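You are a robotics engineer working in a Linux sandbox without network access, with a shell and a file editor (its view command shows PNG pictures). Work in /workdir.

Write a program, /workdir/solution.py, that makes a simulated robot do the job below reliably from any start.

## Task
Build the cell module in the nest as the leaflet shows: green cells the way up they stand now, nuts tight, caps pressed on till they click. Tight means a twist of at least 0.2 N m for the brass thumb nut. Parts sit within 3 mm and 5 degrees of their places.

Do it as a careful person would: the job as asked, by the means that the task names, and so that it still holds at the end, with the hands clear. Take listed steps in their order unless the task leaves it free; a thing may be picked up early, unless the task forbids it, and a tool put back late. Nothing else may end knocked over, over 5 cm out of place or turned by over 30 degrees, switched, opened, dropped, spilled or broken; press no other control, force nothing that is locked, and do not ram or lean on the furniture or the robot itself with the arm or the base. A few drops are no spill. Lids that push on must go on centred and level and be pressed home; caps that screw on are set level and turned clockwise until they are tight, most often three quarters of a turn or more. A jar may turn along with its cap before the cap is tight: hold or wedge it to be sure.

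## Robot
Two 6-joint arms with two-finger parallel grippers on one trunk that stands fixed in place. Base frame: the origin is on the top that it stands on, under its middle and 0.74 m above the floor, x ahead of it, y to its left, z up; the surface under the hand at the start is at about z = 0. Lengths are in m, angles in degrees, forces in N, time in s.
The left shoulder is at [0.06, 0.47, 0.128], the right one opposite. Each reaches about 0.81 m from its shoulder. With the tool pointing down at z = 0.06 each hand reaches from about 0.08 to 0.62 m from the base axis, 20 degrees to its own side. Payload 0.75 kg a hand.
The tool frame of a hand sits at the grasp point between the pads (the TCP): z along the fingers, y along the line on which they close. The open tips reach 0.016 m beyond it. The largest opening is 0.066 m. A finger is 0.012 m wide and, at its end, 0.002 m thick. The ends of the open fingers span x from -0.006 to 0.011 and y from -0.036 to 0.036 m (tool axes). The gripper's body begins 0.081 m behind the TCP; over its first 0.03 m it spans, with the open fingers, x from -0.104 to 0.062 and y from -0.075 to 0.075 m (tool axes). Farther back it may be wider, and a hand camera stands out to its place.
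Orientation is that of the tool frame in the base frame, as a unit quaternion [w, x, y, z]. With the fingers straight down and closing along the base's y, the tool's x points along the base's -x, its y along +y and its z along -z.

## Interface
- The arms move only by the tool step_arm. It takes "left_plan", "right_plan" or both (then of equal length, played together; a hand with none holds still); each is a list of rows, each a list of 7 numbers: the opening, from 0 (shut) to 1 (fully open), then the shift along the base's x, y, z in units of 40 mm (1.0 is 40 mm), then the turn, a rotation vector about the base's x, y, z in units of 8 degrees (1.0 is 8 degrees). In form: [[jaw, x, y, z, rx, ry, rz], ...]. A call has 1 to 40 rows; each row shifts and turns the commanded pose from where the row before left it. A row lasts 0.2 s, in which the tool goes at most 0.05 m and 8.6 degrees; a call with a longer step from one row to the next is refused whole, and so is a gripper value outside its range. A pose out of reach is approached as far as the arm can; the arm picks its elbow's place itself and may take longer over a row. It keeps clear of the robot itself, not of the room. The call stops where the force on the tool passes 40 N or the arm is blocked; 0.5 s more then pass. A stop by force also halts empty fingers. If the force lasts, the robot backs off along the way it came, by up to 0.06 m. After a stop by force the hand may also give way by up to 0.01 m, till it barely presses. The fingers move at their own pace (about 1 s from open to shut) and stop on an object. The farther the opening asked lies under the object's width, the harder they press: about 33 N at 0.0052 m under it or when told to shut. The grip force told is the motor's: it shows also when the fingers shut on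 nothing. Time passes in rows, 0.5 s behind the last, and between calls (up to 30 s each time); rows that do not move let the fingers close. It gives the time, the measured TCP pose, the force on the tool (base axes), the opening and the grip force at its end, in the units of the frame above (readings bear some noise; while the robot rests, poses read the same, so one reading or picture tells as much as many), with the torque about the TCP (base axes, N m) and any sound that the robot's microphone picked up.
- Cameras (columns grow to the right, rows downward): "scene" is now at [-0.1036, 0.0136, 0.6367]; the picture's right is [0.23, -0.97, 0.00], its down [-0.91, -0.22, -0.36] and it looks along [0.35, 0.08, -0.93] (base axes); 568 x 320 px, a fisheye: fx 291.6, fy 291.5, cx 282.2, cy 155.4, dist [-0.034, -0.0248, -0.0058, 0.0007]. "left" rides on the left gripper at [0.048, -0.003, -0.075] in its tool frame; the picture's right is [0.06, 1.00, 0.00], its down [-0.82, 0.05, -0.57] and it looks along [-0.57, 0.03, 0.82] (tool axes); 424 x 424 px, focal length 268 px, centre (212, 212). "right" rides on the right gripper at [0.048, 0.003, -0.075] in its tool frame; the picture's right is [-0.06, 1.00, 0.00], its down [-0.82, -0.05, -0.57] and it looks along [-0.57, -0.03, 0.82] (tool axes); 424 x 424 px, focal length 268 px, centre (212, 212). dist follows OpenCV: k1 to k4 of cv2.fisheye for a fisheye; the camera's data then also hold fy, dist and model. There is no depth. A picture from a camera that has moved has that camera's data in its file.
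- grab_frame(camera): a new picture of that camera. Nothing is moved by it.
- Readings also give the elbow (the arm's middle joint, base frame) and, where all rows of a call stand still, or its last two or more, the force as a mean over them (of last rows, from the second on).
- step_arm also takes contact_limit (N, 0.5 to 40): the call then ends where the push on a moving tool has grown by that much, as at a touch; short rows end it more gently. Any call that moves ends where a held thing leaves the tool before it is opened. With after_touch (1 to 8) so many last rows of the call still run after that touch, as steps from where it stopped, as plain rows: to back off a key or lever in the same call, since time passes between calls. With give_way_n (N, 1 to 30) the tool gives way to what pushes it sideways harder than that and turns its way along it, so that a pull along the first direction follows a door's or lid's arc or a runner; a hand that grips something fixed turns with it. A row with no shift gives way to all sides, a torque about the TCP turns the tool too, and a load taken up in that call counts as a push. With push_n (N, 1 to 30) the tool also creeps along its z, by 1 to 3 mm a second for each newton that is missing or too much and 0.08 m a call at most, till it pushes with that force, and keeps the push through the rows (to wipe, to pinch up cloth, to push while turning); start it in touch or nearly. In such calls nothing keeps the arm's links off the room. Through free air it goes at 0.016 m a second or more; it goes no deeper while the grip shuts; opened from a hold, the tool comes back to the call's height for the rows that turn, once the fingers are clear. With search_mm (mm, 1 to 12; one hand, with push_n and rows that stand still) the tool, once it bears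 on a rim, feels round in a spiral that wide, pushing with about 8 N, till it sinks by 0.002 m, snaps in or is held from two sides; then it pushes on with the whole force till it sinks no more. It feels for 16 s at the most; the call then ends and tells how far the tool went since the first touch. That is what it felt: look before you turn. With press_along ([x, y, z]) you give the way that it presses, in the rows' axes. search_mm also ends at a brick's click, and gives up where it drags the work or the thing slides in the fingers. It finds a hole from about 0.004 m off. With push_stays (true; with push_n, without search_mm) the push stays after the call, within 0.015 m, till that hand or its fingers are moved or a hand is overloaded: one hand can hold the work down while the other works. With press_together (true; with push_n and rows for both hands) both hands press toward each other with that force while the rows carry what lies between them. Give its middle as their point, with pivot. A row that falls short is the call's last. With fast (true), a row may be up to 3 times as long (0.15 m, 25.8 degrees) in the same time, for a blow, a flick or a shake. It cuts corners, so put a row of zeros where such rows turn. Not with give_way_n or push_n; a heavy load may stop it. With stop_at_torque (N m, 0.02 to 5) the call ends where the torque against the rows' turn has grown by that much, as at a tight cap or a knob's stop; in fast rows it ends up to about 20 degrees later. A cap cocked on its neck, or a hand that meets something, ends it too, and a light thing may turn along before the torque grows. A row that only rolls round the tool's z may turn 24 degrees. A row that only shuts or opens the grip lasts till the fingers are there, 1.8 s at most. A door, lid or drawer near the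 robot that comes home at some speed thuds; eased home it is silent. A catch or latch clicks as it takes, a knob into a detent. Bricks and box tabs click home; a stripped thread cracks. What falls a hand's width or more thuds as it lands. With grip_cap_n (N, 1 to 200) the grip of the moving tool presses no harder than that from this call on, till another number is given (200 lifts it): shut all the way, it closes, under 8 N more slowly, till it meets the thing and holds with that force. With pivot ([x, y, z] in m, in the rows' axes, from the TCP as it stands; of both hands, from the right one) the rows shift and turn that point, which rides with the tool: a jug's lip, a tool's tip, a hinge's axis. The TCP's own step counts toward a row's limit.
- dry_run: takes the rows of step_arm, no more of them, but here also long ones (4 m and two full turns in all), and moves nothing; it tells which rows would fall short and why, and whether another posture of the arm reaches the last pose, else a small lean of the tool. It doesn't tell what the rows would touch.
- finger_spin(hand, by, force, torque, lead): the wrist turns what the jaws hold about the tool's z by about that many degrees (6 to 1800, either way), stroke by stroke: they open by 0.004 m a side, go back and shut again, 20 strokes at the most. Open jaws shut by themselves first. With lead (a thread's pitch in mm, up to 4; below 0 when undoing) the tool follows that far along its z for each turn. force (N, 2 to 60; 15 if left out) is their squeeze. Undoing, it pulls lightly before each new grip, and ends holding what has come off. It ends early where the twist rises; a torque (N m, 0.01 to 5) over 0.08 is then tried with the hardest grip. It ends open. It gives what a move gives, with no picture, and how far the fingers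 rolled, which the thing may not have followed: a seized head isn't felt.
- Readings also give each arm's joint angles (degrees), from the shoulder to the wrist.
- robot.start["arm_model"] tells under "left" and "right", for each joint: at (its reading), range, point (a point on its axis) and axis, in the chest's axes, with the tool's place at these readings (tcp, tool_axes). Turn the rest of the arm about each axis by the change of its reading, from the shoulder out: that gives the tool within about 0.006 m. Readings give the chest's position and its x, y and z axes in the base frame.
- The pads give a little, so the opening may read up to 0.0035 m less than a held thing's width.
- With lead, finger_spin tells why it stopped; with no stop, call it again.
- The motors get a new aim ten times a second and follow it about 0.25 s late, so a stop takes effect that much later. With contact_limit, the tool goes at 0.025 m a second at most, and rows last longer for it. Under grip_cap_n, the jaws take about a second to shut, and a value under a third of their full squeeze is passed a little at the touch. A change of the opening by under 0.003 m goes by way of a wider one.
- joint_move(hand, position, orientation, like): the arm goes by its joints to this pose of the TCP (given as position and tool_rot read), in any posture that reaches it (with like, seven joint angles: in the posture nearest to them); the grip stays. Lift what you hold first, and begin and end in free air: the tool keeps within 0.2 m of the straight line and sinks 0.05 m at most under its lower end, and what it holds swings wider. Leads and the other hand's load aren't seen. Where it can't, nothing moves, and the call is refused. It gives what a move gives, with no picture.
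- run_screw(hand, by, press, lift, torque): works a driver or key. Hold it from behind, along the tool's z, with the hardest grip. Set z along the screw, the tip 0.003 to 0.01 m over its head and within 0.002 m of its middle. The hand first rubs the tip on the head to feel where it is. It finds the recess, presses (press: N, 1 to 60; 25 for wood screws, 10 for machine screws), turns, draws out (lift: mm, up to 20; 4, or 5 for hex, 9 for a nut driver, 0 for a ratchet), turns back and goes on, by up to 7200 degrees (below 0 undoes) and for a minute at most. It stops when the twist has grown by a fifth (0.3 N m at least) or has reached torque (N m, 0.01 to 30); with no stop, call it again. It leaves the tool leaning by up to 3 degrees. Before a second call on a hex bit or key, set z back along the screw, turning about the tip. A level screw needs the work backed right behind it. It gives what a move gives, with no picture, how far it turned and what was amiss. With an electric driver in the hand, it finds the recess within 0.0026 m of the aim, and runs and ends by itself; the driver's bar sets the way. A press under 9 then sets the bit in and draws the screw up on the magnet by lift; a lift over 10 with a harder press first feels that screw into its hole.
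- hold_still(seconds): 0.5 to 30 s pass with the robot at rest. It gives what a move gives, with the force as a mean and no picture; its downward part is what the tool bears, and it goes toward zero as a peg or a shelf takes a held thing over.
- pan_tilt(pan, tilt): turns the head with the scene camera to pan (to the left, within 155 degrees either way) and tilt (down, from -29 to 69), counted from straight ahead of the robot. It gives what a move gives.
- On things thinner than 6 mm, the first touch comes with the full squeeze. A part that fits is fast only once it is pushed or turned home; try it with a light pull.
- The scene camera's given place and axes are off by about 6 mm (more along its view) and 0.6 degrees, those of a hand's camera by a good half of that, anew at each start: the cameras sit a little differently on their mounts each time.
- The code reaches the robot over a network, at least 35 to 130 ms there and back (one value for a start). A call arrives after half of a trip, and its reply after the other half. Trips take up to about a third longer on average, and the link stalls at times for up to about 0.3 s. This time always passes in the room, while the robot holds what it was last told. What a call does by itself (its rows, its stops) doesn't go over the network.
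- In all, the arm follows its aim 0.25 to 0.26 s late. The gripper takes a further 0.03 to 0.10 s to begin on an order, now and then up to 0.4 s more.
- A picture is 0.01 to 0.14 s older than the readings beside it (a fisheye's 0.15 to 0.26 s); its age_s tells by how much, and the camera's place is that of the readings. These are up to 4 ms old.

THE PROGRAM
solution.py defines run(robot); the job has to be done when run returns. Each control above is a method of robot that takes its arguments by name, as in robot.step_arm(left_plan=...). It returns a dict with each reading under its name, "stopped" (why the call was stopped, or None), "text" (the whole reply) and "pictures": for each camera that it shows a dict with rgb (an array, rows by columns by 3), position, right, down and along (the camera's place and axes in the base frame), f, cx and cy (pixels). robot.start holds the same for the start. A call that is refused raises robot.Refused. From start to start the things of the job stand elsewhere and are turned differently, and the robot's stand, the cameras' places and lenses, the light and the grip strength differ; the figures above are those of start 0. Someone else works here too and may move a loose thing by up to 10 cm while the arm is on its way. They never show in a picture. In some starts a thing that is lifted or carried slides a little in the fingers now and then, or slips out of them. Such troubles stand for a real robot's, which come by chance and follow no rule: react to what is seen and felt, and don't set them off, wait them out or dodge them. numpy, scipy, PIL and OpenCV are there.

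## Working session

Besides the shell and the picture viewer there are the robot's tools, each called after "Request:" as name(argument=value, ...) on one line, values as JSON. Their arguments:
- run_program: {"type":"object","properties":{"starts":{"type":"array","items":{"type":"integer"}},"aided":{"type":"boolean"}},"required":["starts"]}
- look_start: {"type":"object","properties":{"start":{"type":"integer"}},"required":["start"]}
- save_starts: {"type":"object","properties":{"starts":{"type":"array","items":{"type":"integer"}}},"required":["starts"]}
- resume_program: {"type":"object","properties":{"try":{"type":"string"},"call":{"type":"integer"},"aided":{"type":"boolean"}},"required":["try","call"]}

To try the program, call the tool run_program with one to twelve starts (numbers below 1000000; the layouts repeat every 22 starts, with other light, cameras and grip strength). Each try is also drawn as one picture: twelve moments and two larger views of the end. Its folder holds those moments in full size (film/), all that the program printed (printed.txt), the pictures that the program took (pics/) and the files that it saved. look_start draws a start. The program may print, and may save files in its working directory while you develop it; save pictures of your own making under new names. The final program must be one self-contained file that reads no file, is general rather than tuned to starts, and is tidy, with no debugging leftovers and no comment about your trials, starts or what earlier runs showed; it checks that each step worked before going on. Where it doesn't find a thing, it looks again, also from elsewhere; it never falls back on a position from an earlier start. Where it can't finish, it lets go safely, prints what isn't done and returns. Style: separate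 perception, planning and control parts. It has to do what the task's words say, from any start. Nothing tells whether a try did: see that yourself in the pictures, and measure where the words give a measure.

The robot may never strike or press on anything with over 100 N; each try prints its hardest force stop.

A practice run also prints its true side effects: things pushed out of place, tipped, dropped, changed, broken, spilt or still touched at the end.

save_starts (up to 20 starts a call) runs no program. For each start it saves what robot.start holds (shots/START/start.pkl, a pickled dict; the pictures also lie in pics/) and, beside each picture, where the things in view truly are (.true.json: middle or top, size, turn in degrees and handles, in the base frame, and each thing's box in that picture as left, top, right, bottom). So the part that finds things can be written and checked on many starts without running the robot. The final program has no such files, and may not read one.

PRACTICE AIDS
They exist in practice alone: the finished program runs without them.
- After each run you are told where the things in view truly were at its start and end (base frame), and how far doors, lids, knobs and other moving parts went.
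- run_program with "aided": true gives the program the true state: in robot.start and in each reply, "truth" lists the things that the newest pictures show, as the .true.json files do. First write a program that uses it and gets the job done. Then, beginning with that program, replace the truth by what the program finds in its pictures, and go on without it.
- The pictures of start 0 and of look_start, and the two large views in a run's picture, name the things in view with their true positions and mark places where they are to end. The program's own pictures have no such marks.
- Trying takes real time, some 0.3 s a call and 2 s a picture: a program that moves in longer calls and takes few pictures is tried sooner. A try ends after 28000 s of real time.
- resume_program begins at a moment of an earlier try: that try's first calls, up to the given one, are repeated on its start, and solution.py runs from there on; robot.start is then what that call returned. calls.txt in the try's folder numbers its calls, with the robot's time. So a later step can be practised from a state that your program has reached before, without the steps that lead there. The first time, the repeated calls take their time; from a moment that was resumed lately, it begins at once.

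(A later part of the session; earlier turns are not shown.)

```bash
cd /workdir && cat src/35_finding.py src/40_bench.py
```

```text
# ======================================================================================
# Perception: finding the things on the bench
# ======================================================================================


def oblong(long, wide, yaw, reach, step):
    """A mask of a rectangle on a grid."""
    steps = step * np.arange(-math.ceil(reach / step), math.ceil(reach / step) + 1)
    local = np.stack(np.meshgrid(steps, steps, indexing="ij"), axis=-1) @ turn(Z * yaw)[:2, :2]
    return np.prod(ramp(np.array([long, wide]) / 2 - np.abs(local), -step / 2, step / 2), axis=-1)


def peaks(scores, chart, least, apart):
    """The peaks in a stack of score maps, best first: score, map number, x and y."""
    best, found = scores.max(0), []
    places = chart.points(0)[..., :2]
    while best.max() > least and len(found) < 40:
        row, column = np.unravel_index(best.argmax(), best.shape)
        found.append((best[row, column], scores[:, row, column].argmax(), *places[row, column]))
        cv2.circle(best, (int(column), int(row)), round(apart / chart.step), 0, -1)
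    return found


class Finder:
    """Lays several views over a part of the bench and proposes poses of things there.
    Its heights count from a floor, which may be the top of something."""

    def __init__(self, views, area=BENCH, floor=0.0):
        self.views, self.floor = views, floor
        self.fine, self.coarse = area, Chart(area.low, area.high, 4.0)
        self.weights = [view.bench_weight() for view in views]

    def overheads(self, tint, heights, chart, hidden=()):
        """For each height, the share of the views that show the tint at each place."""
        sums = np.zeros((len(heights), *chart.shape, 2), np.float32)
        for view, weight in zip(self.views, self.weights):
            weight = weight.astype(np.float32) * ~view.silhouette([*STANDS, *hidden], 1)
            layer = np.dstack([weight * view.tinted(tint), weight])
            for total, z in zip(sums, heights):
                total += view.lay(layer, chart, self.floor + z)
        return sums[..., 0] / (sums[..., 1] + 0.15)

    def oblongs(self, tint, z, size, yaws, least, hidden=(), border=None, band=10.0):
        """Poses of rectangles that have the tint (or whose border has), unlike their surroundings."""
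        chart = self.coarse
        overhead, scores = self.overheads(tint, [z], chart, hidden)[0], []
        reach = math.hypot(*size) / 2 + 1.5 * band
        for yaw in yaws:
            inside = oblong(*size, yaw, reach, chart.step)
            around = oblong(*np.add(size, 2 * band), yaw, reach, chart.step) - inside
            if border:
                hollow = oblong(*np.subtract(size, 2 * border), yaw, reach, chart.step)
                inside, around = inside - hollow, around + hollow
            kernel = (inside / inside.sum() - around / around.sum()).astype(np.float32)
            scores.append(cv2.filter2D(overhead, -1, kernel, borderType=cv2.BORDER_REPLICATE))
        return [level(x, y, 0, yaws[turned]) for _, turned, x, y in peaks(np.array(scores), chart, least, max(size[1], 16))[:6]]

    def lumps(self, tint, heights, radius, least, hidden=()):
        """The middles of small lumps of a tint."""
        chart = self.fine if radius < 5 else self.coarse
        scores = np.array([cv2.GaussianBlur(overhead, (0, 0), 0.5 * radius / chart.step)
                           for overhead in self.overheads(tint, heights, chart, hidden)])
        return [np.array([x, y, heights[k]]) for _, k, x, y in peaks(scores, chart, least, 2 * radius + 3)]

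    def columns(self, tint, heights, least, hidden=()):
        """The feet of upright columns of a tint."""
        scores = cv2.GaussianBlur(self.overheads(tint, heights, self.coarse, hidden).mean(0), (0, 0), 1.0)
        return [np.array([x, y, 0.0]) for _, _, x, y in peaks(scores[None], self.coarse, least, 17)]


def about_middle(name, middle, axes):
    return frame(middle - axes @ SHAPES[name].centre, axes)


def on_its_side(yaw):
    return turn(Z * yaw) @ turn(Y * 90)


def bar_poses(stud_hole, pin_hole):
    """The poses of a bar with its holes at these points."""
    along = unit(stud_hole - pin_hole)
    across = unit(np.cross(Z, along))
    flat = np.column_stack([along, across, np.cross(along, across)])
    middle = np.array([(BAR_STUD_X + BAR_PIN_X) / 2, 0, BAR_TOP - 1])
    return [frame((stud_hole + pin_hole) / 2, flat @ turn(X * roll)) @ frame(-middle)
            for roll in (0, -35, 35, -70, 70, -105, 105, 180)]


def tilted_poses(name, middle, tilts):
    """Poses of a round thing about a middle, for pairs of a tilt and a step in its direction."""
    return [about_middle(name, middle, turn(Z * yaw) @ turn(Y * tilt)) for tilt, step in tilts for yaw in range(0, 360, step)]


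def cell_proposals(finder, known):
    hidden = [thing for thing in known if thing.name in ("leaflet", "cell")]
    places = [[frame(foot)] for foot in finder.columns("green", (15, 33, 43, 53), 0.25, hidden)]
    for z in (9, 24):
        for pose in finder.oblongs("green", z, (62, 16), np.arange(0, 180, 15.0), 0.4, hidden, band=5):
            places.append([about_middle("cell", pose[:3, 3] + Z * z, on_its_side(yaw_of(pose[:3, 0]) + end))
                           for end in (0, 180)])
    if len(hidden) > 8:
        middles = finder.lumps("green", np.arange(10, 44, 6.0), 14, 0.2, hidden)
        places += [tilted_poses("cell", middle, ((0, 360), (25, 60), (55, 30), (90, 30))) for middle in middles[:4]]
    return places


def bar_proposals(finder, name, known):
    hidden = [thing for thing in known if thing.name in ("leaflet", "cell", "nut")]
    spots = finder.lumps("spot", np.arange(2, 40, 2.5), 1.5, 0.12, hidden)
    pairs = [(a, b) for number, a in enumerate(spots) for b in spots[:number]
             if abs(length(a - b) - (BAR_STUD_X - BAR_PIN_X)) < 4][:6]
    if name == "copper bar":
        for z in (5, 17):
            found = finder.oblongs("copper", z, (88, 18), np.arange(0, 180, 10.0), 0.3, hidden, band=6)
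            pairs += [carry(pose, [(36, 0, z), (-36, 0, z)]) for pose in found[:1]]
    places = [bar_poses(a, b) + bar_poses(b, a) for a, b in pairs]
    for edge in finder.oblongs("line", BAR_WIDE - 1, (88, 5), np.arange(0, 180, 4.0), 0.3, known, band=8)[:3]:
        places.append([edge @ level(along, 0, BAR_WIDE - 1, yaw) @ frame(axes=turn(X * side * 108))
                       @ frame((0, -side * BAR_WIDE / 2, -BAR_TOP / 2))
                       for along in (-4, 4) for yaw in (0, 180) for side in (-1, 1)])
    return places


def proposals(finder, name, known):
    """Where a thing may be: a list of places, each a list of the poses that it may have there."""
    if name in FIXTURES:
        tint, z, size, options = {"nest": ("cream", NEST_TOP, (212, 80), {"border": 10}),
                                  "rest": ("blue", 6, (250, 90), {}), "rack": ("dark", 15, (178, 136), {}),
                                  "leaflet": ("paper", 0, (420, 32), {"band": 20})}[name]
        poses = finder.oblongs(tint, z, size, np.arange(-120, -59, 3.0), 0.12, **options)
        return [[pose @ frame(-16 * Y * (name == "leaflet"))] for pose in poses]
    if name == "cell":
        return cell_proposals(finder, known)
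    if name.endswith("bar"):
        return bar_proposals(finder, name, known)
    shape = SHAPES[name]
    hidden = [thing for thing in known if thing.name == "leaflet" or thing.shape.tint == shape.tint]
    if name in ("carrier", "plate"):
        size = np.array([CARRIER_LONG, CARRIER_WIDE]) + 0.6 * shape.centre[2]
        places = finder.oblongs("dark", shape.centre[2], size, np.arange(0, 180, 4.0), 0.3, hidden)
        return [[make(name, place).laid(place[:3, 3], place[:3, :3] @ turn(X * roll)).pose
                 for roll in ((0, 180) if name == "plate" else (0, -90, 90))] for place in places]
    middles = finder.lumps(shape.tint, np.arange(7, 44, 4.0), NUT_RADIUS if name == "nut" else CAP_RADIUS, 0.4, hidden)
    return [tilted_poses(name, middle, ((0, 360), (35, 60), (90, 30), (145, 60), (180, 360))) for middle in middles[:8]]


def nearest_views(views, point, count=7):
    showing = [view for view in views if view.shows(view.project(point))]
    return sorted(showing, key=lambda view: length(view.eye - point))[:count]


def tint_shown(views, thing, tint, points, obstacles):
    """How much the views show a tint at those of some points of a thing that are in sight."""
    points, values = carry(thing.pose, points), []
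    for view in views:
        pixels = view.project(points)
        columns, rows = pixels[view.shows(pixels) & ~obstacles.hide(view.eye, points)].round().astype(int).T
        values += view.tinted(tint, (rows, columns)).tolist()
    return values


def body_shown(views, thing, obstacles):
    body = thing.shape.solids[0]
    inside = np.vstack([body.centre + share * (body.corners - body.centre) for share in (0.35, 0.8)])
    return tint_shown(views, thing, thing.shape.tint, inside, obstacles)


def aluminium_marks(views, bar, obstacles):
    """A grey bar is told from the grey bench by its dark holes or, if it lies on its side, by the
    bright line of its upper edge, which must stop at its ends."""
    def shown(tint, xs, y, z):
        return np.mean([0.4, *tint_shown(views, bar, tint, [(x, y, z) for x in xs], obstacles)])

    if bar.tilt < 75:
        return ramp(min(shown("spot", [x], 0, BAR_TOP) for x in (BAR_STUD_X, BAR_PIN_X)), -0.2, 0.6)
    upper = math.copysign(BAR_WIDE / 2, bar.pose[2, 1])
    on, *beyond = (shown("line", xs, upper, BAR_TOP / 2) for xs in (range(-40, 41, 10), (-60, -54), (54, 60)))
    return ramp(on - max(beyond), 0, 0.4)


def plate_marks(views, plate, obstacles):
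    """The top of the plate has two bright pins, and its underside has none."""
    upright = plate.tilt < 90
    pins = [(x, 0, PLATE_TOP + z if upright else -z) for x in (-PIN_X, PIN_X) for z in (2, 4, 6)]
    shown = ramp(np.mean([0.5, *tint_shown(views, plate, "glint", pins, obstacles)]), 0.1, 0.4)
    return 0.6 + 0.4 * (shown if upright else 1 - shown)


def credibility(views, things, scene):
    """How well the views bear out each of the things, from 0 to 1."""
    obstacles = Obstacles(scene)
    shares, seen = agreement(views, things, scene)
    scores = shares * seen / (seen + 10)
    for number, thing in enumerate(things):
        scores[number] *= ramp(np.mean([0.5, *body_shown(views, thing, obstacles)]), 0, 0.7)
        if thing.name == "aluminium bar":
            scores[number] *= aluminium_marks(views, thing, obstacles)
        if thing.name == "plate":
            scores[number] *= plate_marks(views, thing, obstacles)
    return scores


def plausible(thing, scene):
    """Whether a thing is not inside another. Cells fit into holes."""
    others = [other for other in scene if thing.name != "cell" or other.name not in ("rack", "carrier", "plate")]
    return Obstacles(others).gaps(carry(thing.pose, thing.shape.centres)).min() > -1.5


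def supported(thing, scene):
    return thing.corners[:, 2].min() < 25 or Obstacles(scene).gaps(thing.corners).min() < 6


def at_rest(thing, terrain):
    """The thing as it would rest on the level surface below it that is nearest in height."""
    floors = np.append(terrain.height(carry(thing.pose, thing.shape.points), 0), 0)
    floor = floors[np.abs(floors - thing.corners[:, 2].min()).argmin()]
    return thing.laid(np.append(thing.centre[:2], floor), thing.resting_axes)


def best_fit(views, name, poses, scene):
    """Fits a thing from several poses, both freely and at rest, which is the likelier. Gives the
    best credibility and the thing as it fits there."""
    free = [make(name, pose) for pose in poses]
    views = nearest_views(views, free[0].centre)
    if not views:
        return 0.0, free[0]
    if free[0].shape.radii[0] > 60:
        fit(views, [sliding(thing) for thing in free], scene, (24, 16, 10, 6))
    fit(views, [sliding(thing) if name in FIXTURES else floating(thing, 4, 15) for thing in free], scene, (7, 5, 3, 2))
    terrain = Terrain(scene, free[0].centre)
    resting = [] if name in FIXTURES else [at_rest(thing, terrain) for thing in free]
    things = free + resting
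    for thing in free:
        thing.pose = shifted(thing.pose, -Z * min(0, thing.corners[:, 2].min() + 1.5))
    fit(views, [sliding(thing, 3, 6) for thing in things], scene, (4, 3, 2))
    scores = credibility(views, things, scene) * [plausible(thing, scene) and supported(thing, scene) for thing in things]
    scores *= 1 if len(views) > 1 or name in FIXTURES else 0.5
    best = np.argmax(scores * [(1 if thing in resting else 0.88) - 0.1 * ramp(thing.tilt, 30, 150) for thing in things])
    return scores[best], things[best]


def recognise(finder, name, known, least):
    """The things of a name that the views show besides the known ones, best first."""
    fits = [best_fit(finder.views, name, [shifted(pose, Z * finder.floor) for pose in poses], known)
            for poses in proposals(finder, name, known)]
    found = []
    for score, thing in sorted(fits, key=lambda entry: -entry[0]):
        if score > least and plausible(thing, found):
            found.append(thing)
    return found


def end_marks(views, thing, scene):
    """Compares the rim of each end of a cell or cap with its middle. Gives for the bottom and
    the top the logarithm of how much brighter the rim is, and how well the views show that."""
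    height, radius, channel = (CELL_TOP, 7.9, 2) if thing.name == "cell" else (CAP_TOP, 6.6, 0)
    obstacles, sums = Obstacles(scene), np.zeros((2, 2))
    for view, end in itertools.product(views, (0, 1)):
        points = carry(thing.pose, np.vstack([radius * spokes(16), 2.5 * spokes(8)]) + end * height * Z)
        sight, pixels = view.eye - points[-1], view.project(points)
        weight = ramp((2 * end - 1) * thing.pose[:3, 2] @ sight * view.matrix[0, 0] / (sight @ sight), 0.35, 1.0)
        if weight and (view.shows(pixels) & ~obstacles.hide(view.eye, points)).mean() > 0.85:
            values = cv2.remap(view.image, pixels[None].astype(np.float32), None, cv2.INTER_LINEAR)[0, :, channel] + 0.02
            sums[end] += weight * math.log(np.median(values[:16]) / np.median(values[16:])), weight
    return sums[:, 0] / np.maximum(sums[:, 1], 1e-6), sums[:, 1]


# ======================================================================================
# Perception: what is known of the bench
# ======================================================================================

# How many things there are of each name, and the credibility that a find must have.
STOCK = {"rack": (1, 0.15), "carrier": (1, 0.45), "plate": (1, 0.45), "cell": (12, 0.3), "nut": (2, 0.3),
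         "red cap": (1, 0.25), "copper bar": (1, 0.4), "aluminium bar": (1, 0.45), "black cap": (1, 0.45)}
ROUND = ("cell", "nut", "red cap", "black cap")
SCENE_SPREAD = np.array([4, 4, 6, 0.5, 0.5, 0.5])

# The rim of a cap's open end, and of a cell's flat end, is brighter than the middle of that end
# by more than this (a logarithm).
OPEN_END_MARK, FLAT_END_MARK = 0.36, -0.15


def upright_guess(thing, spread):
    """A thing that seems to stand on the bench is put level on it; others may still tilt."""
    if thing.tilt < 6 and abs(thing.pose[2, 3]) < 2.5:
        thing.pose = level(*thing.pose[:2, 3], 0, yaw_of(thing.pose[:3, 0]))
        return sliding(thing, spread, spread)
    return Guess(thing, (spread, spread, 1, 2, 2, spread))


class Bench:
    """The things that have been found. Some are fitted in the module, and of some cells and caps
    it is unsure which end is which. Lost things are kept for their last place."""

    def __init__(self):
        self.things, self.module, self.unsure, self.lost = list(STANDS), [], set(), []
        self.flat_end_up = True

    def named(self, *names):
        return [thing for thing in self.things if thing.name in names]

    def loose(self, *names):
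        return [thing for thing in self.named(*names or STOCK)
                if thing not in self.module and thing.name not in FIXTURES]

    def without(self, *things):
        return [thing for thing in self.things if thing not in things]

    def missing(self):
        return [name for name, (count, _) in STOCK.items() if len(self.named(name)) < count]

    def forget(self, thing):
        self.things.remove(thing)
        self.lost.append(thing)

    def find_nest(self, overview):
        """Finds the nest and the rest behind it in the head camera's view."""
        finder = Finder([overview])
        found = [thing for name in ("nest", "rest") for thing in recognise(finder, name, STANDS, 0.1)[:1]]
        if len(found) == 2:
            adjust([overview], [sliding(thing) for thing in found], [], (3, 3, 2, 2), view_spread=SCENE_SPREAD)
            self.things = [*STANDS, *found]
        return len(found) == 2

    def calibrate(self, overview, views, models):
        """Finds the errors of the arms from their views of the blue rest, and then of the nest too.
        Gives the least share of the edges of either that an arm then meets."""
        marks = nest, rest = self.named("nest", "rest")
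        showing = [view for view in views if len(view.edges_in_sight(edge_table([rest]), Obstacles([]))[0]) > 25]
        for model in models:
            adjust([view for view in showing if view.model is model], [sliding(rest, 0.1, 0.1)], [],
                   (60, 50, 40, 30, 20, 15, 10, 7, 5, 3), [model])
        trials = [nest.at(nudged(nest.pose, np.array([x, y, 0, 0, 0, yaw])))
                  for x, y, yaw in itertools.product((-7, -3.5, 0, 3.5, 7), (-5, 0, 5), (-1.5, 0, 1.5))]
        fit(showing, [sliding(trial, 5, 2) for trial in trials], [], (4, 3, 2))
        nest.pose = trials[agreement(showing, trials, [])[0].argmax()].pose
        adjust(showing, [sliding(mark, 5, 1) for mark in marks], marks, (4, 3, 3, 2, 2), models)
        adjust([overview], [sliding(mark, 0.01, 0.01) for mark in marks], [], (4, 3, 2, 2), view_spread=SCENE_SPREAD)
        for view in views:
            view.update()
        return min(agreement([view for view in showing if view.model is model], marks, marks)[0].min()
                   for model in models)

    def recalibrate(self, views, models):
        """Sharpens the arm models and the poses of the things together."""
        guesses = [upright_guess(thing, 2) for thing in self.named("nest", "rest") + self.loose()]
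        adjust(views, guesses, self.things, (3, 2, 2), models)

    def find_leaflet(self, views):
        rest = self.named("rest")[0].pose[:2, 3]
        finder = Finder(views, Chart(rest + (60, -400), rest + (260, 400), 2))
        self.things += recognise(finder, "leaflet", self.things, 0.15)[:1]

    def add(self, thing):
        self.things.append(thing)
        if thing.name == "cell" or thing.name.endswith("cap"):
            self.unsure.add(thing)

    def take_stock(self, views, area=BENCH, floor=0.0):
        """Seeks the missing things in some views."""
        finder = Finder(views, area, floor)
        for name, (count, least) in STOCK.items():
            while name in self.missing() and (found := recognise(finder, name, self.things, least)):
                for thing in found[:count - len(self.named(name))]:
                    self.add(thing)

    def note_way_up(self, views):
        """Takes the cells that stand now to be the right way up, and notes the look of their tops."""
        standing = [cell for cell in self.named("cell") if cell.tilt < 15]
        marks = [end_marks(views, cell, self.without(cell)) for cell in standing]
        self.flat_end_up = sum((mark[1] - FLAT_END_MARK) * weight[1] for mark, weight in marks) >= 0
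        self.unsure -= set(standing)

    def tell_ends(self, thing, views):
        """Turns an unsure thing end for end if the views call for it. Tells whether it was turned."""
        marks, weights = end_marks(views, thing, self.without(thing))
        if thing.name == "cell":
            like_top = marks - FLAT_END_MARK if self.flat_end_up else FLAT_END_MARK - marks
        else:
            like_top = OPEN_END_MARK - marks
        vote = weights * like_top @ (-1, 1)
        if abs(vote) > 0.08:
            self.unsure.discard(thing)
        if vote < -0.08:
            thing.pose = about_middle(thing.name, thing.centre, thing.pose[:3, :3] @ turn(Y * 180))
        return vote < -0.08

    def forget_vanished(self, views):
        """Forgets the loose things whose tint the views do not show where it should be."""
        for thing in self.loose():
            near = [view for view in views if length(view.eye - thing.centre) < 400]
            shown = body_shown(near, thing, Obstacles(self.without(thing)))
            if len(shown) >= 16 and np.mean(shown) < 0.08:
                self.forget(thing)

    def confirm(self, thing, views):
        """Sharpens a thing's pose in some views, and tells whether it is still there."""
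        others = self.without(thing)
        fit(views, [upright_guess(thing, 4)], others, (12, 8, 5, 3, 2, 2))
        return credibility(views, [thing], others)[0] > 0.7 * STOCK[thing.name][1]

    def find_over(self, thing, goal, highest, views, hiding=()):
        """Finds a thing in a goal pose or at most so high above it. Gives its credibility there."""
        trials = [thing.at(shifted(goal, Z * height)) for height in np.arange(0, highest, 3.5)]
        scene = [*self.without(thing), *hiding]
        fit(views, [Guess(trial, (1, 1, 4, 1.5, 1.5, 1), frame(trial.centre)) for trial in trials], scene, (8, 6, 4, 3, 2, 2))
        scores = credibility(views, trials, scene)
        thing.pose = trials[np.argmax(scores - 0.01 * np.arange(len(trials)))].pose
        return scores.max()

    def find_held(self, view, thing, in_hand):
        """Finds a thing in the fingers, where it may have slid or swung from its last pose in the
        hand. Gives its pose in the hand and the share of its edges that the view confirms."""
        pads = view.tool @ frame((PAD_X, 0, TIP - 6))
        spread = (0.6, 0.4, 0.6, 0.5, 2, 6 if thing.name.endswith("bar") else 0.8)
        changes = list(itertools.product((0, -3, 3, 6, 10), (0, -5, 5, -11, 11, -18, 18)))
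        trials = [thing.at(nudged(pads, np.append(-slide * Z, swing * pads[:3, 1])) @ inverse(pads) @ view.tool @ in_hand)
                  for slide, swing in changes]
        near, scene = [view.between_fingers()], [view.fingers, *self.without(thing)]
        fit(near, [Guess(trial, spread, pads) for trial in trials], scene, (9, 6, 4, 3, 2, 2))
        shares = agreement(near, trials, scene)[0]
        best = np.argmax(shares - np.abs(changes) @ (0.012, 0.004))
        thing.pose = trials[best].pose
        return inverse(view.tool) @ thing.pose, shares[best]

    def find_module(self, view):
        """Sharpens the pose of a close view, and that of the carrier in the nest with all it bears."""
        marks = self.module[:1] + self.named("nest", "rest")
        before = marks[0].pose
        guesses = [sliding(mark, 0.05, 0.02) if mark.name in FIXTURES else sliding(mark, 0.5, 0.3) for mark in marks]
        adjust([view], guesses, self.things, (6, 4, 3, 2, 2), view_spread=3 * VIEW_SPREAD)
        for part in self.module[1:]:
            part.pose = marks[0].pose @ inverse(before) @ part.pose
```

```bash
cd /workdir && cat src/45_planning.py src/48_seats.py
```

```text
# ======================================================================================
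# Planning: clearances, grips and ways
# ======================================================================================

# Grades of room round the fingers: their gap to the thing, their margin to others, the cost.
ROOM = ((7.0, 4.5, 0.0), (4.5, 3.0, 0.7), (2.5, 1.5, 3.0))
BODY_MARGIN, BODY_CLEARANCE, TIP_CLEARANCE = 10.5, 4.0, 1.2
HOVER_RISE, HOVER_CLEARANCE = 45.0, 18.0
HOP_COST = 5.0
MOST_LEAN_IN_MODULE = 52.0
LEG_SHIFT, LEG_TURN = 32.0, 6.0
SIGHT_ANGLE = 21.0


def finger_points(heights, spacing):
    """Points round both fingers at these tool z, and the side (1 or -1) of each."""
    sections = np.array([(z, *xs, *ys) for z, xs, ys in FINGER[::-1]])
    points = []
    for z in heights:
        x0, x1, y0, y1 = (np.interp(z, sections[:, 0], column) for column in sections.T[1:])
        xs, ys = (np.linspace(a, b, 1 + math.ceil((b - a) / spacing)) for a, b in ((x0, x1), (y0, y1)))
        points += [(x, y, z) for x in xs for y in ys if x in (x0, x1) or y in (y0, y1)]
    return np.vstack([points, np.multiply(points, (1, -1, 1))]), np.repeat([1, -1], len(points))


TIP_POINTS = finger_points((16, 13, 10, 6, 1, -5, -12, -20, -28), 6.5)
ROOT_POINTS = finger_points((-40, -52, -64), 15.0)
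PALM_POINTS = surface(PALM, 17.0)
FOREARM_POINTS = surface(FOREARM_SHAPE.solids, 25.0)


def opened(fingers, openings):
    points, sides = fingers
    return points + np.multiply.outer(np.multiply.outer(openings, sides / 2), Y)


def hand_points(opening):
    return np.vstack([opened(TIP_POINTS, opening), opened(ROOT_POINTS, opening), PALM_POINTS])


def hovering(pose, points, terrain):
    """The pose raised until the points are well clear of everything."""
    return shifted(pose, Z * max(HOVER_RISE, HOVER_CLEARANCE - terrain.clearance(pose, points, BODY_MARGIN)))


class Grips:
    """Ways to hold a thing: tool poses in its frame, with the width between the pads, a cost,
    and by how much the line of closing may slope."""

    def __init__(self, tools, widths, costs, slopes):
        self.tools, self.widths, self.costs, self.slopes = map(np.array, (tools, widths, costs, slopes))


def pinches(name):
    """Where a thing may be pinched: the point, the line of closing, the width, how far the
    fingertips reach beyond the point, and a cost."""
    if name == "cell":
        return [(z * Z, Y, 2 * CELL_RADIUS, beyond, cost)
                for z, beyond, cost in ((56, 9, 0), (59, 6, 0.5), (45, 6, 2), (33, 6, 2), (12, 6, 3), (33, 3, 5))]
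    if name == "nut":
        return [(z * Z, Y, 2 * NUT_RADIUS, beyond, cost) for z, beyond, cost in ((9, 5, 0), (10, 3.5, 1.5), (9, 2, 4))]
    if name.endswith("cap"):
        return [(z * Z, Y, 2 * CAP_RADIUS, beyond, cost) for z, beyond, cost in ((11, 6, 0), (12, 3.5, 0.7), (7, 3.5, 1))]
    if name == "carrier":
        return (slab_pinches((0, -12, 12, -28, 28), CARRIER_WIDE, ((23, 7, 0),))
                + edge_pinches((0,), CARRIER_WIDE, CARRIER_TOP))
    if name == "plate":
        return (slab_pinches((0, -12, 12, -28, 28, -50, 50), CARRIER_WIDE, ((6, 3.5, 0), (7.5, 3, 1), (4, 3.5, 1)))
                + edge_pinches((0, -40, 40), CARRIER_WIDE, PLATE_TOP))
    posts = [(POST_X * X + z * Z, turn(Z * yaw) @ Y, 2 * POST_RADIUS, beyond, cost + abs(math.sin(math.radians(yaw))))
             for yaw in range(0, 360, 15) for z, beyond, cost in ((17.5, 4.5, 0), (19, 3.5, 0.7))]
    return (posts + slab_pinches((8, -30, 30), BAR_WIDE, ((2.5, 3, 3), (1, 2, 4)))
            + edge_pinches((8, -30, 30), BAR_WIDE, BAR_TOP))


def slab_pinches(xs, wide, depths):
    return [(x * X + z * Z, side * Y, wide, beyond, cost + abs(x) / 12)
            for x in xs for side in (-1, 1) for z, beyond, cost in depths]


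def edge_pinches(xs, wide, thick):
    """Pinches across the thickness of a slab, for when it stands on a long edge."""
    return [(np.array([x, edge * (wide / 2 - 4), thick / 2]), side * Z, thick, 4, 4 + abs(x) / 12)
            for x in xs for edge in (-1, 1) for side in (-1, 1)]


@functools.cache
def grips_of(name):
    """The grips from all sides at which the hand is clear of the thing itself. Those at which
    the fingers would catch on it if they came a little too low cost more."""
    own, grips = Obstacles([make(name, np.eye(4))]), []
    for point, closing, width, beyond, cost in pinches(name):
        fingers = opened(TIP_POINTS, width + 2)
        body = np.vstack([opened(ROOT_POINTS, width + 7), PALM_POINTS])
        across = -Y * np.sign(point[1]) if closing[2] else -Z
        for spin in np.arange(-40, 41, 20) if closing[2] else np.arange(-180, 180, 7.5 if name in ROUND else 10):
            approach = turn(closing * spin) @ across
            tool = frame(point, np.column_stack([np.cross(closing, approach), closing, approach]))
            tool = tool @ frame((0 if name == "nut" else -PAD_X, 0, beyond - TIP))
            if own.gaps(carry(tool, fingers), 3).min() > 0.3 and own.gaps(carry(tool, body), 9).min() > 8:
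                catching = own.gaps(carry(tool, fingers) + 3 * across, 3).min() < 0.3
                grips.append((tool, width, cost + 2 * catching, 48 if closing[2] else 33))
    return Grips(*zip(*grips))


def likenesses(name, pose):
    """The poses in which a thing looks and fits the same as in this one."""
    if name in ROUND:
        across = np.cross(Z, pose[:3, 2])
        spin = yaw_of(across @ pose[:3, :3]) if length(across) > 0.05 else 0
        return np.array([pose @ level(0, 0, 0, spin + yaw) for yaw in range(0, 360, 15)])
    return np.array([pose @ level(0, 0, 0, yaw) for yaw in ((0,) if name.endswith("bar") else (0, 180))])


def posture_cost(model, tools, rises):
    """How awkward some tool poses are for an arm that must also hover above them."""
    above = tools.copy()
    above[:, 2, 3] += rises
    joints = model.joints(above)
    costs = (1.5 * ramp(joints[:, 2], 48, 28) ** 2 + ramp(joints[:, 4], 45, 15) + ramp(joints[:, 4], 105, 122)
             + (joints[:, 3] / 110) ** 2 + (joints[:, 5] / 190) ** 4)
    for pose in model.shunned:
        alike = np.einsum("nij,ij->n", tools[:, :3, :3], pose[:3, :3]) > 1 + 2 * math.cos(math.radians(25))
        costs += 2.5 * (alike & (length(tools[:, :2, 3] - pose[:2, 3]) < 50))
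    steady = np.abs(joints - model.joints(tools)).max(1) < 45
    return np.where(model.reaches(tools) & model.reaches(above) & steady, costs, np.inf)


class Site:
    """A thing's pose, and for each arm and grip what it costs to hold the thing there."""

    def __init__(self, name, poses, grips, others, models, most_lean=82):
        self.poses, self.grips = poses, grips
        tools = poses[:, None] @ grips.tools
        lean, roll = angle_between(tools[..., :3, 2], -Z), np.abs(angle_between(tools[..., :3, 1], Z) - 90)
        usable = (lean < most_lean) & (roll < grips.slopes)
        usable[usable] = np.any([model.reaches(tools[usable]) for model in models], axis=0)
        self.gaps, costs = np.zeros(usable.shape), np.full((len(models), *usable.shape), np.inf)
        if usable.any():
            terrain = Terrain(others, poses[0, :3, 3])
            widths = np.broadcast_to(grips.widths, usable.shape)[usable]
            self.gaps[usable], room, rises = self.room(terrain, tools[usable], widths)
            rises = np.maximum(rises, hovering(poses[0], SHAPES[name].points, terrain)[2, 3] - poses[0, 2, 3])
            common = room + (lean[usable] / 40) ** 2 + np.minimum(roll[usable] / 8, 2.2) ** 2
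            for number, model in enumerate(models):
                costs[number][usable] = common + posture_cost(model, tools[usable], rises)
        self.best, self.costs = costs.argmin(1), costs.min(1) + grips.costs / 2

    @staticmethod
    def room(terrain, tools, widths):
        """For each tool pose: the fingers' gap, the cost of the room there, and the rise to hover."""
        body = np.minimum(terrain.clearance(tools, PALM_POINTS, BODY_MARGIN),
                          terrain.clearance(tools, opened(ROOT_POINTS, widths + 8), BODY_MARGIN))
        gaps, costs = np.zeros(len(tools)), np.full(len(tools), np.inf)
        for gap, margin, cost in ROOM:
            rest = np.flatnonzero(np.isinf(costs) & (body > BODY_CLEARANCE))
            fingers = opened(TIP_POINTS, np.minimum(widths[rest] + 2 * gap, FULL_OPENING))
            free = rest[terrain.clearance(tools[rest], fingers, margin) > TIP_CLEARANCE]
            gaps[free], costs[free] = gap, cost
        lowest = np.minimum(body, terrain.clearance(tools, opened(TIP_POINTS, widths + 8), BODY_MARGIN))
        return gaps, costs + ramp(body, 20, BODY_CLEARANCE), np.maximum(HOVER_RISE, HOVER_CLEARANCE - lowest)

    def choice(self, arm, grip):
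        """The likeness of the pose that suits an arm and a grip, and the fingers' opening there."""
        best = self.best[arm, grip]
        return self.poses[best], min(self.grips.widths[grip] + 2 * self.gaps[best, grip], FULL_OPENING)


class Move:
    """One carry of a thing, from a site to another, and the cost of the route that it begins."""

    def __init__(self, thing, source, target, cost, final):
        costs = source.costs + target.costs
        self.arm, grip = np.unravel_index(costs.argmin(), costs.shape)
        self.thing, self.cost, self.final = thing, cost, final
        self.grip, self.width = source.grips.tools[grip], source.grips.widths[grip]
        self.start, self.opening = source.choice(self.arm, grip)
        self.end, self.release = target.choice(self.arm, grip)


def free_spots(things, radius, count):
    """Places on the bench with room for a thing, the most central first."""
    terrain = Terrain(things)
    room = cv2.distanceTransform((terrain.heights == 0).astype(np.uint8), cv2.DIST_L2, 5) * terrain.chart.step
    places = terrain.chart.points(0)
    within = (places[..., 0] > 50 + radius / 2) & (places[..., 0] < 440) & (np.abs(places[..., 1] + 50) < 330)
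    scores = np.minimum(room - radius, 45) / 45 - length((places - (170, 0, 0)) * (0.7, 1, 1)) / 350 + 2
    found = peaks(np.where(within & (room > radius + 12), scores, 0)[None], terrain.chart, 0, 75)
    return [np.array([x, y, 0]) for _, _, x, y in found[:count]]


def resting_poses(thing, others):
    """Poses in which a thing can be put down on the bench for a new grip. A flat thing that has
    to be turned over may be let go on an edge, from where it tips onto its underside."""
    ways_up = [np.eye(3)]
    if thing.tilt > 45:
        ways_up.append(thing.resting_axes)
        if thing.name in ROUND:
            ways_up.append(on_its_side(0))
        else:
            ways_up += [turn(axis * tilt) for axis in (X, -X, Y, -Y) for tilt in (35, 52)]
    ways_up = [turn(Z * yaw) @ axes for axes in ways_up
               for yaw in range(0, 360, 360 if thing.name in ROUND and abs(axes[2, 2]) > 0.99 else 45)]
    radius = length((thing.shape.corners - thing.shape.centre) * (1, 1, thing.tilt > 45)).max()
    spots = free_spots(others, radius, max(3, 40 // (len(ways_up) + 3)))
    return [thing.laid(spot, axes).pose for spot in spots for axes in ways_up]


def plan_rest(load, others, model):
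    """The pose in which an arm best puts down its load, and the fingers' opening there."""
    thing = load.thing
    grips, stable = Grips([inverse(load.in_hand)], [load.opening + 1], [0], [60]), resting_poses(thing, others)
    for poses in (stable, [thing.laid(pose[:3, 3] * (1, 1, 0), thing.pose[:3, :3]).pose for pose in stable]):
        sites = [Site(thing.name, likenesses(thing.name, pose), grips, others, [model]) for pose in poses]
        usable = [site for site in sites if site.costs.min() < np.inf]
        if usable:
            return min(usable, key=lambda site: site.costs.min()).choice(0, 0)
    return None


def plan_move(bench, things, goal, models, to_come=()):
    """The first carry of the cheapest route that takes one of the things to the goal, if need be
    by way of the bench. Without a goal, it ends upright on the bench, clear also of the things to come."""
    name, grips = things[0].name, grips_of(things[0].name)

    def site(pose, others, **options):
        return Site(name, likenesses(name, pose), grips, others, models, **options)

    def best_move(targets, remaining):
        costs = np.array([target.costs.ravel() for target in targets])
        routes = np.array([(costs + source.costs.ravel()).min(1) + remaining for source in sources])
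        first, second = np.unravel_index(routes.argmin(), routes.shape)
        return Move(things[first], sources[first], targets[second], routes.min(), targets[second] in seats)

    sources = [site(thing.pose, bench.without(thing)) for thing in things]
    if min(source.costs.min() for source in sources) == np.inf:
        return None
    seats = [] if goal is None else [site(goal, bench.without(things[0]), most_lean=MOST_LEAN_IN_MODULE)]
    moves = [best_move(seats, 0)] if seats else []
    if not moves or moves[0].cost > 1.6 * HOP_COST:
        awkward = max(things, key=lambda thing: thing.tilt)
        others = [*bench.without(awkward), *to_come]
        stops = [site(pose, others) for pose in resting_poses(awkward, [*bench.things, *to_come])]
        moves += [best_move(stops, remaining_costs(stops, seats))] if stops else []
    return min((move for move in moves if move.cost < np.inf), key=lambda move: move.cost, default=None)


def remaining_costs(stops, seats):
    """For each stop on the bench, the cost of getting the thing upright and from there into its seat."""
    tilts = np.array([angle_between(stop.poses[0, :3, 2], Z) for stop in stops])
    costs, tipping = np.array([stop.costs.ravel() for stop in stops]), (tilts > 1) & (tilts < 60)
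    remaining = np.where(tilts < 60, tilts / 15, np.inf)
    for seat in seats:
        remaining = HOP_COST + np.where(tipping, remaining + 1, (costs + seat.costs.ravel()).min(1))
    for _ in range(2):
        onward = (costs + (costs + remaining[:, None]).min(0)).min(1) + HOP_COST
        remaining = np.where(tipping, remaining, np.minimum(remaining, onward))
    return remaining


def plan_reach(point, models):
    """The arm and the tool pose that best reach straight down to a point."""
    tools = np.array([frame(point, tool_axes(heading)) for heading in range(0, 360, 15)])
    costs = np.array([posture_cost(model, tools, HOVER_RISE) for model in models])
    arm, best = np.unravel_index(costs.argmin(), costs.shape)
    return arm, tools[best]


def plan_look(place, sights, things, models):
    """The arm and the tool pose from which a hand camera best sees a place, past its fingers.
    Each sight is a heading, a tilt from the vertical, a distance and a cost. None if none will do."""
    terrain, obstacles, options = Terrain(things), Obstacles(things), []
    for (heading, tilt, distance, cost), (number, model) in itertools.product(sights, enumerate(models)):
        eye = place - distance * tool_axes(heading, tilt)[:, 2]
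        tool = frame(eye, tool_axes(heading, tilt - SIGHT_ANGLE)) @ frame(-model.mount[:3, 3])
        if terrain.clearance(tool, hand_points(FULL_OPENING), BODY_MARGIN) > HOVER_CLEARANCE:
            cost += posture_cost(model, tool[None], 10)[0] + 3 * obstacles.hide(eye, place[None])[0]
            options.append((cost, number, tool))
    cost, number, tool = min(options, key=lambda option: option[0], default=(np.inf, 0, None))
    return (number, tool) if cost < np.inf else None


def sights_round(heading, distance):
    return [(heading + aside, tilt, distance, abs(aside) / 60 + abs(tilt - 28) / 30)
            for aside in range(-40, 41, 20) for tilt in (-15, 5, 18, 28)]


def sights_of_end(outward):
    """Sights of a face that looks along this direction."""
    sights = [(heading, tilt, distance) for heading in yaw_of(-outward) + np.arange(0, 360, 30)
              for tilt in (15, 35, 50, 62) for distance in (150, 190, 240)]
    return [(*sight, 4 + 600 * tool_axes(*sight[:2])[:, 2] @ outward / sight[2]) for sight in sights]


def joint_leg(model, start, end):
    """Joint angles from start (left out) to end, in steps that fit into rows."""
    poses = [model.nominal(start + share * (end - start)) for share in np.linspace(0, 1, 7)]
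    steps = np.array([step_between(a, b) for a, b in zip(poses, poses[1:])])
    count = max(1, math.ceil(6 * max(length(steps[:, :3]).max() / LEG_SHIFT, length(steps[:, 3:]).max() / LEG_TURN)))
    return np.linspace(start, end, count + 1)[1:]


def raised(model, joints, rise):
    """The joints with the tool higher: straight up if that is in reach, else by the shoulder."""
    pose = model.tool(joints)
    if model.reaches(shifted(pose, Z * rise)) and rise < 120:
        return model.joints(shifted(pose, Z * rise))
    radius = max(250, length(pose[:2, 3] - model.shoulder[:2]))
    return joints - np.eye(6)[1] * min(math.degrees(rise / radius), joints[1] - JOINT_LOW[1] - 5)


def plan_way(model, start, end, terrain, points):
    """Legs of joint angles on which the points (in the tool's frame) and the forearm pass
    over the terrain, as low as they can; None if there is no such way."""
    if np.isnan(end).any():
        return None
    lowest = [carry(model.tool(joints), points)[:, 2].min() for joints in (start, end)]
    near = length(model.tool(start)[:2, 3] - model.tool(end)[:2, 3]) < 60
    for height in (0 if near else 80, 100, 125, 160, 200, 270, 350):
        stops = [start, *(raised(model, joints, height - low) if height > low + 2 else joints
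                          for joints, low in zip((start, end), lowest)), end]
        across = np.linspace(stops[1], stops[2], 3 * len(joint_leg(model, stops[1], stops[2])) + 1)
        tools, forearms = np.array([(model.tool(joints), model.links(joints)[1]) for joints in across]).swapaxes(0, 1)
        if (terrain.clearance(tools, points, BODY_MARGIN).min() > 11
                and terrain.clearance(forearms, FOREARM_POINTS, 2 * BODY_MARGIN).min() > 11):
            return [joint_leg(model, a, b) for a, b in zip(stops, stops[1:]) if a is not b]
    return None


# ======================================================================================
# Planning: the module as the leaflet shows it
# ======================================================================================


class Seat:
    """A place in the module: the part's pose in the frame of what bears it, the height above that
    pose at which it first meets something, the height at which it is let go, and by how much it
    may stand proud after that."""

    def __init__(self, name, bearer, pose, mouth, release=0.0, proud=4.2):
        self.name, self.bearer, self.pose = name, bearer, pose
        self.mouth, self.release, self.proud = mouth, release, proud

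    def goal(self, bench):
        return bench.named(self.bearer)[0].pose @ self.pose

    def holds(self, bench, thing):
        misses = thing.corners - thing.at(like_pose(thing, self.goal(bench), thing.pose)).corners
        return (thing.name == self.name and length(misses[:, :2]).max() < 4
                and misses[:, 2].mean() < self.proud and np.ptp(misses[:, 2]) < 5)


PLATE_Z, BAR_Z = STUD_SHOULDER, STUD_SHOULDER + PLATE_TOP
BAR_X, NUT_Z, CAP_Z = STUD_X - BAR_STUD_X, BAR_Z + BAR_TOP, BAR_Z + POST_FOOT
SEATS = [Seat("carrier", "nest", level(0, 0, NEST_FLOOR), NEST_TOP - NEST_FLOOR),
         *(Seat("cell", "carrier", level(x, y, POCKET_FLOOR), CARRIER_TOP - POCKET_FLOOR, 15, 6) for x, y in POCKETS),
         Seat("plate", "carrier", level(0, 0, PLATE_Z), STUD_TOP - PLATE_Z),
         Seat("copper bar", "carrier", level(-BAR_X, 0, BAR_Z, 180), STUD_TOP - BAR_Z),
         Seat("aluminium bar", "carrier", level(BAR_X, 0, BAR_Z), STUD_TOP - BAR_Z),
         *(Seat("nut", "carrier", level(x, 0, NUT_Z), STUD_TOP - NUT_Z, 7.5, 12.5) for x in (-STUD_X, STUD_X)),
         Seat("black cap", "carrier", level(-BAR_X - POST_X, 0, CAP_Z), POST_TOP - POST_FOOT, 0, 4.5),
         Seat("red cap", "carrier", level(BAR_X + POST_X, 0, CAP_Z), POST_TOP - POST_FOOT, 0, 4.5)]


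def like_pose(thing, goal, like):
    """The pose that is as good as the goal for a thing, and is turned most like a given one."""
    if thing.name in ROUND:
        upright = turn_onto(like[:3, 2], goal[:3, 2]) @ like[:3, :3]
        return frame(goal[:3, 3], upright)
    return min(likenesses(thing.name, goal), key=lambda pose: length(step_between(pose, like)))


def reaching_over(thing, others, margin=0.0, depth=0.0):
    """Those of the others that reach over a thing, or at most so deep into it."""
    terrain, found = Terrain([thing], thing.centre), []
    for other in others:
        points = carry(other.pose, other.shape.points)
        heights = terrain.height(points, margin)
        if ((heights > 0) & (points[:, 2] > heights - depth)).any():
            found.append(other)
    return found


def topmost(thing, bench):
    """The thing itself or, if others lie on it, the one that has to be taken off first."""
    pile = [thing]
    while above := reaching_over(pile[-1], [other for other in bench.loose() if other not in pile]):
        pile.append(above[0])
    return pile[-1]


def finished_module(bench):
    carrier = make("carrier", SEATS[0].goal(bench))
    return [carrier, *(make(seat.name, carrier.pose @ seat.pose) for seat in SEATS[1:])]


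def hemmed_in(bench, models):
    """The loose parts that would be hard to grip once the module stands in the nest."""
    fixed = bench.without(*bench.loose()) + finished_module(bench)
    return [thing for thing in bench.loose() if thing.name != "carrier"
            and Site(thing.name, likenesses(thing.name, thing.pose), grips_of(thing.name), fixed, models).costs.min() > 5]


def plan_clearing(bench, things, models):
    """A carry that takes the first of the things that can be moved to a free place."""
    moves = (plan_move(bench, [topmost(thing, bench)], None, models, finished_module(bench)) for thing in things)
    return next(filter(None, moves), None)


def plan_for_seat(bench, seat, models):
    """The next carry towards filling a seat. It may clear away what would be hemmed in, or what
    lies in the seat, on the part, or too close beside it."""
    part = make(seat.name, seat.goal(bench))
    blockers = reaching_over(part, bench.loose(), 1.5, 2 * part.shape.centre[2] + 2)
    wanted = blockers or bench.loose(seat.name)
    ready = [thing for thing in wanted
             if thing.name == seat.name and topmost(thing, bench) is thing and set(blockers) <= {thing}]
    gaps = {thing: Obstacles(wanted).gaps(thing.corners, 40).min() for thing in bench.loose() if thing not in ready}
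    goal, neighbours = shifted(part.pose, Z * seat.release), sorted((thing for thing in gaps if gaps[thing] < 40), key=gaps.get)
    return (not bench.module and plan_clearing(bench, hemmed_in(bench, models), models)
            or ready and plan_move(bench, ready, goal, models)
            or plan_clearing(bench, neighbours, models)
            or plan_move(bench, wanted[:1], None if blockers else goal, models))
```

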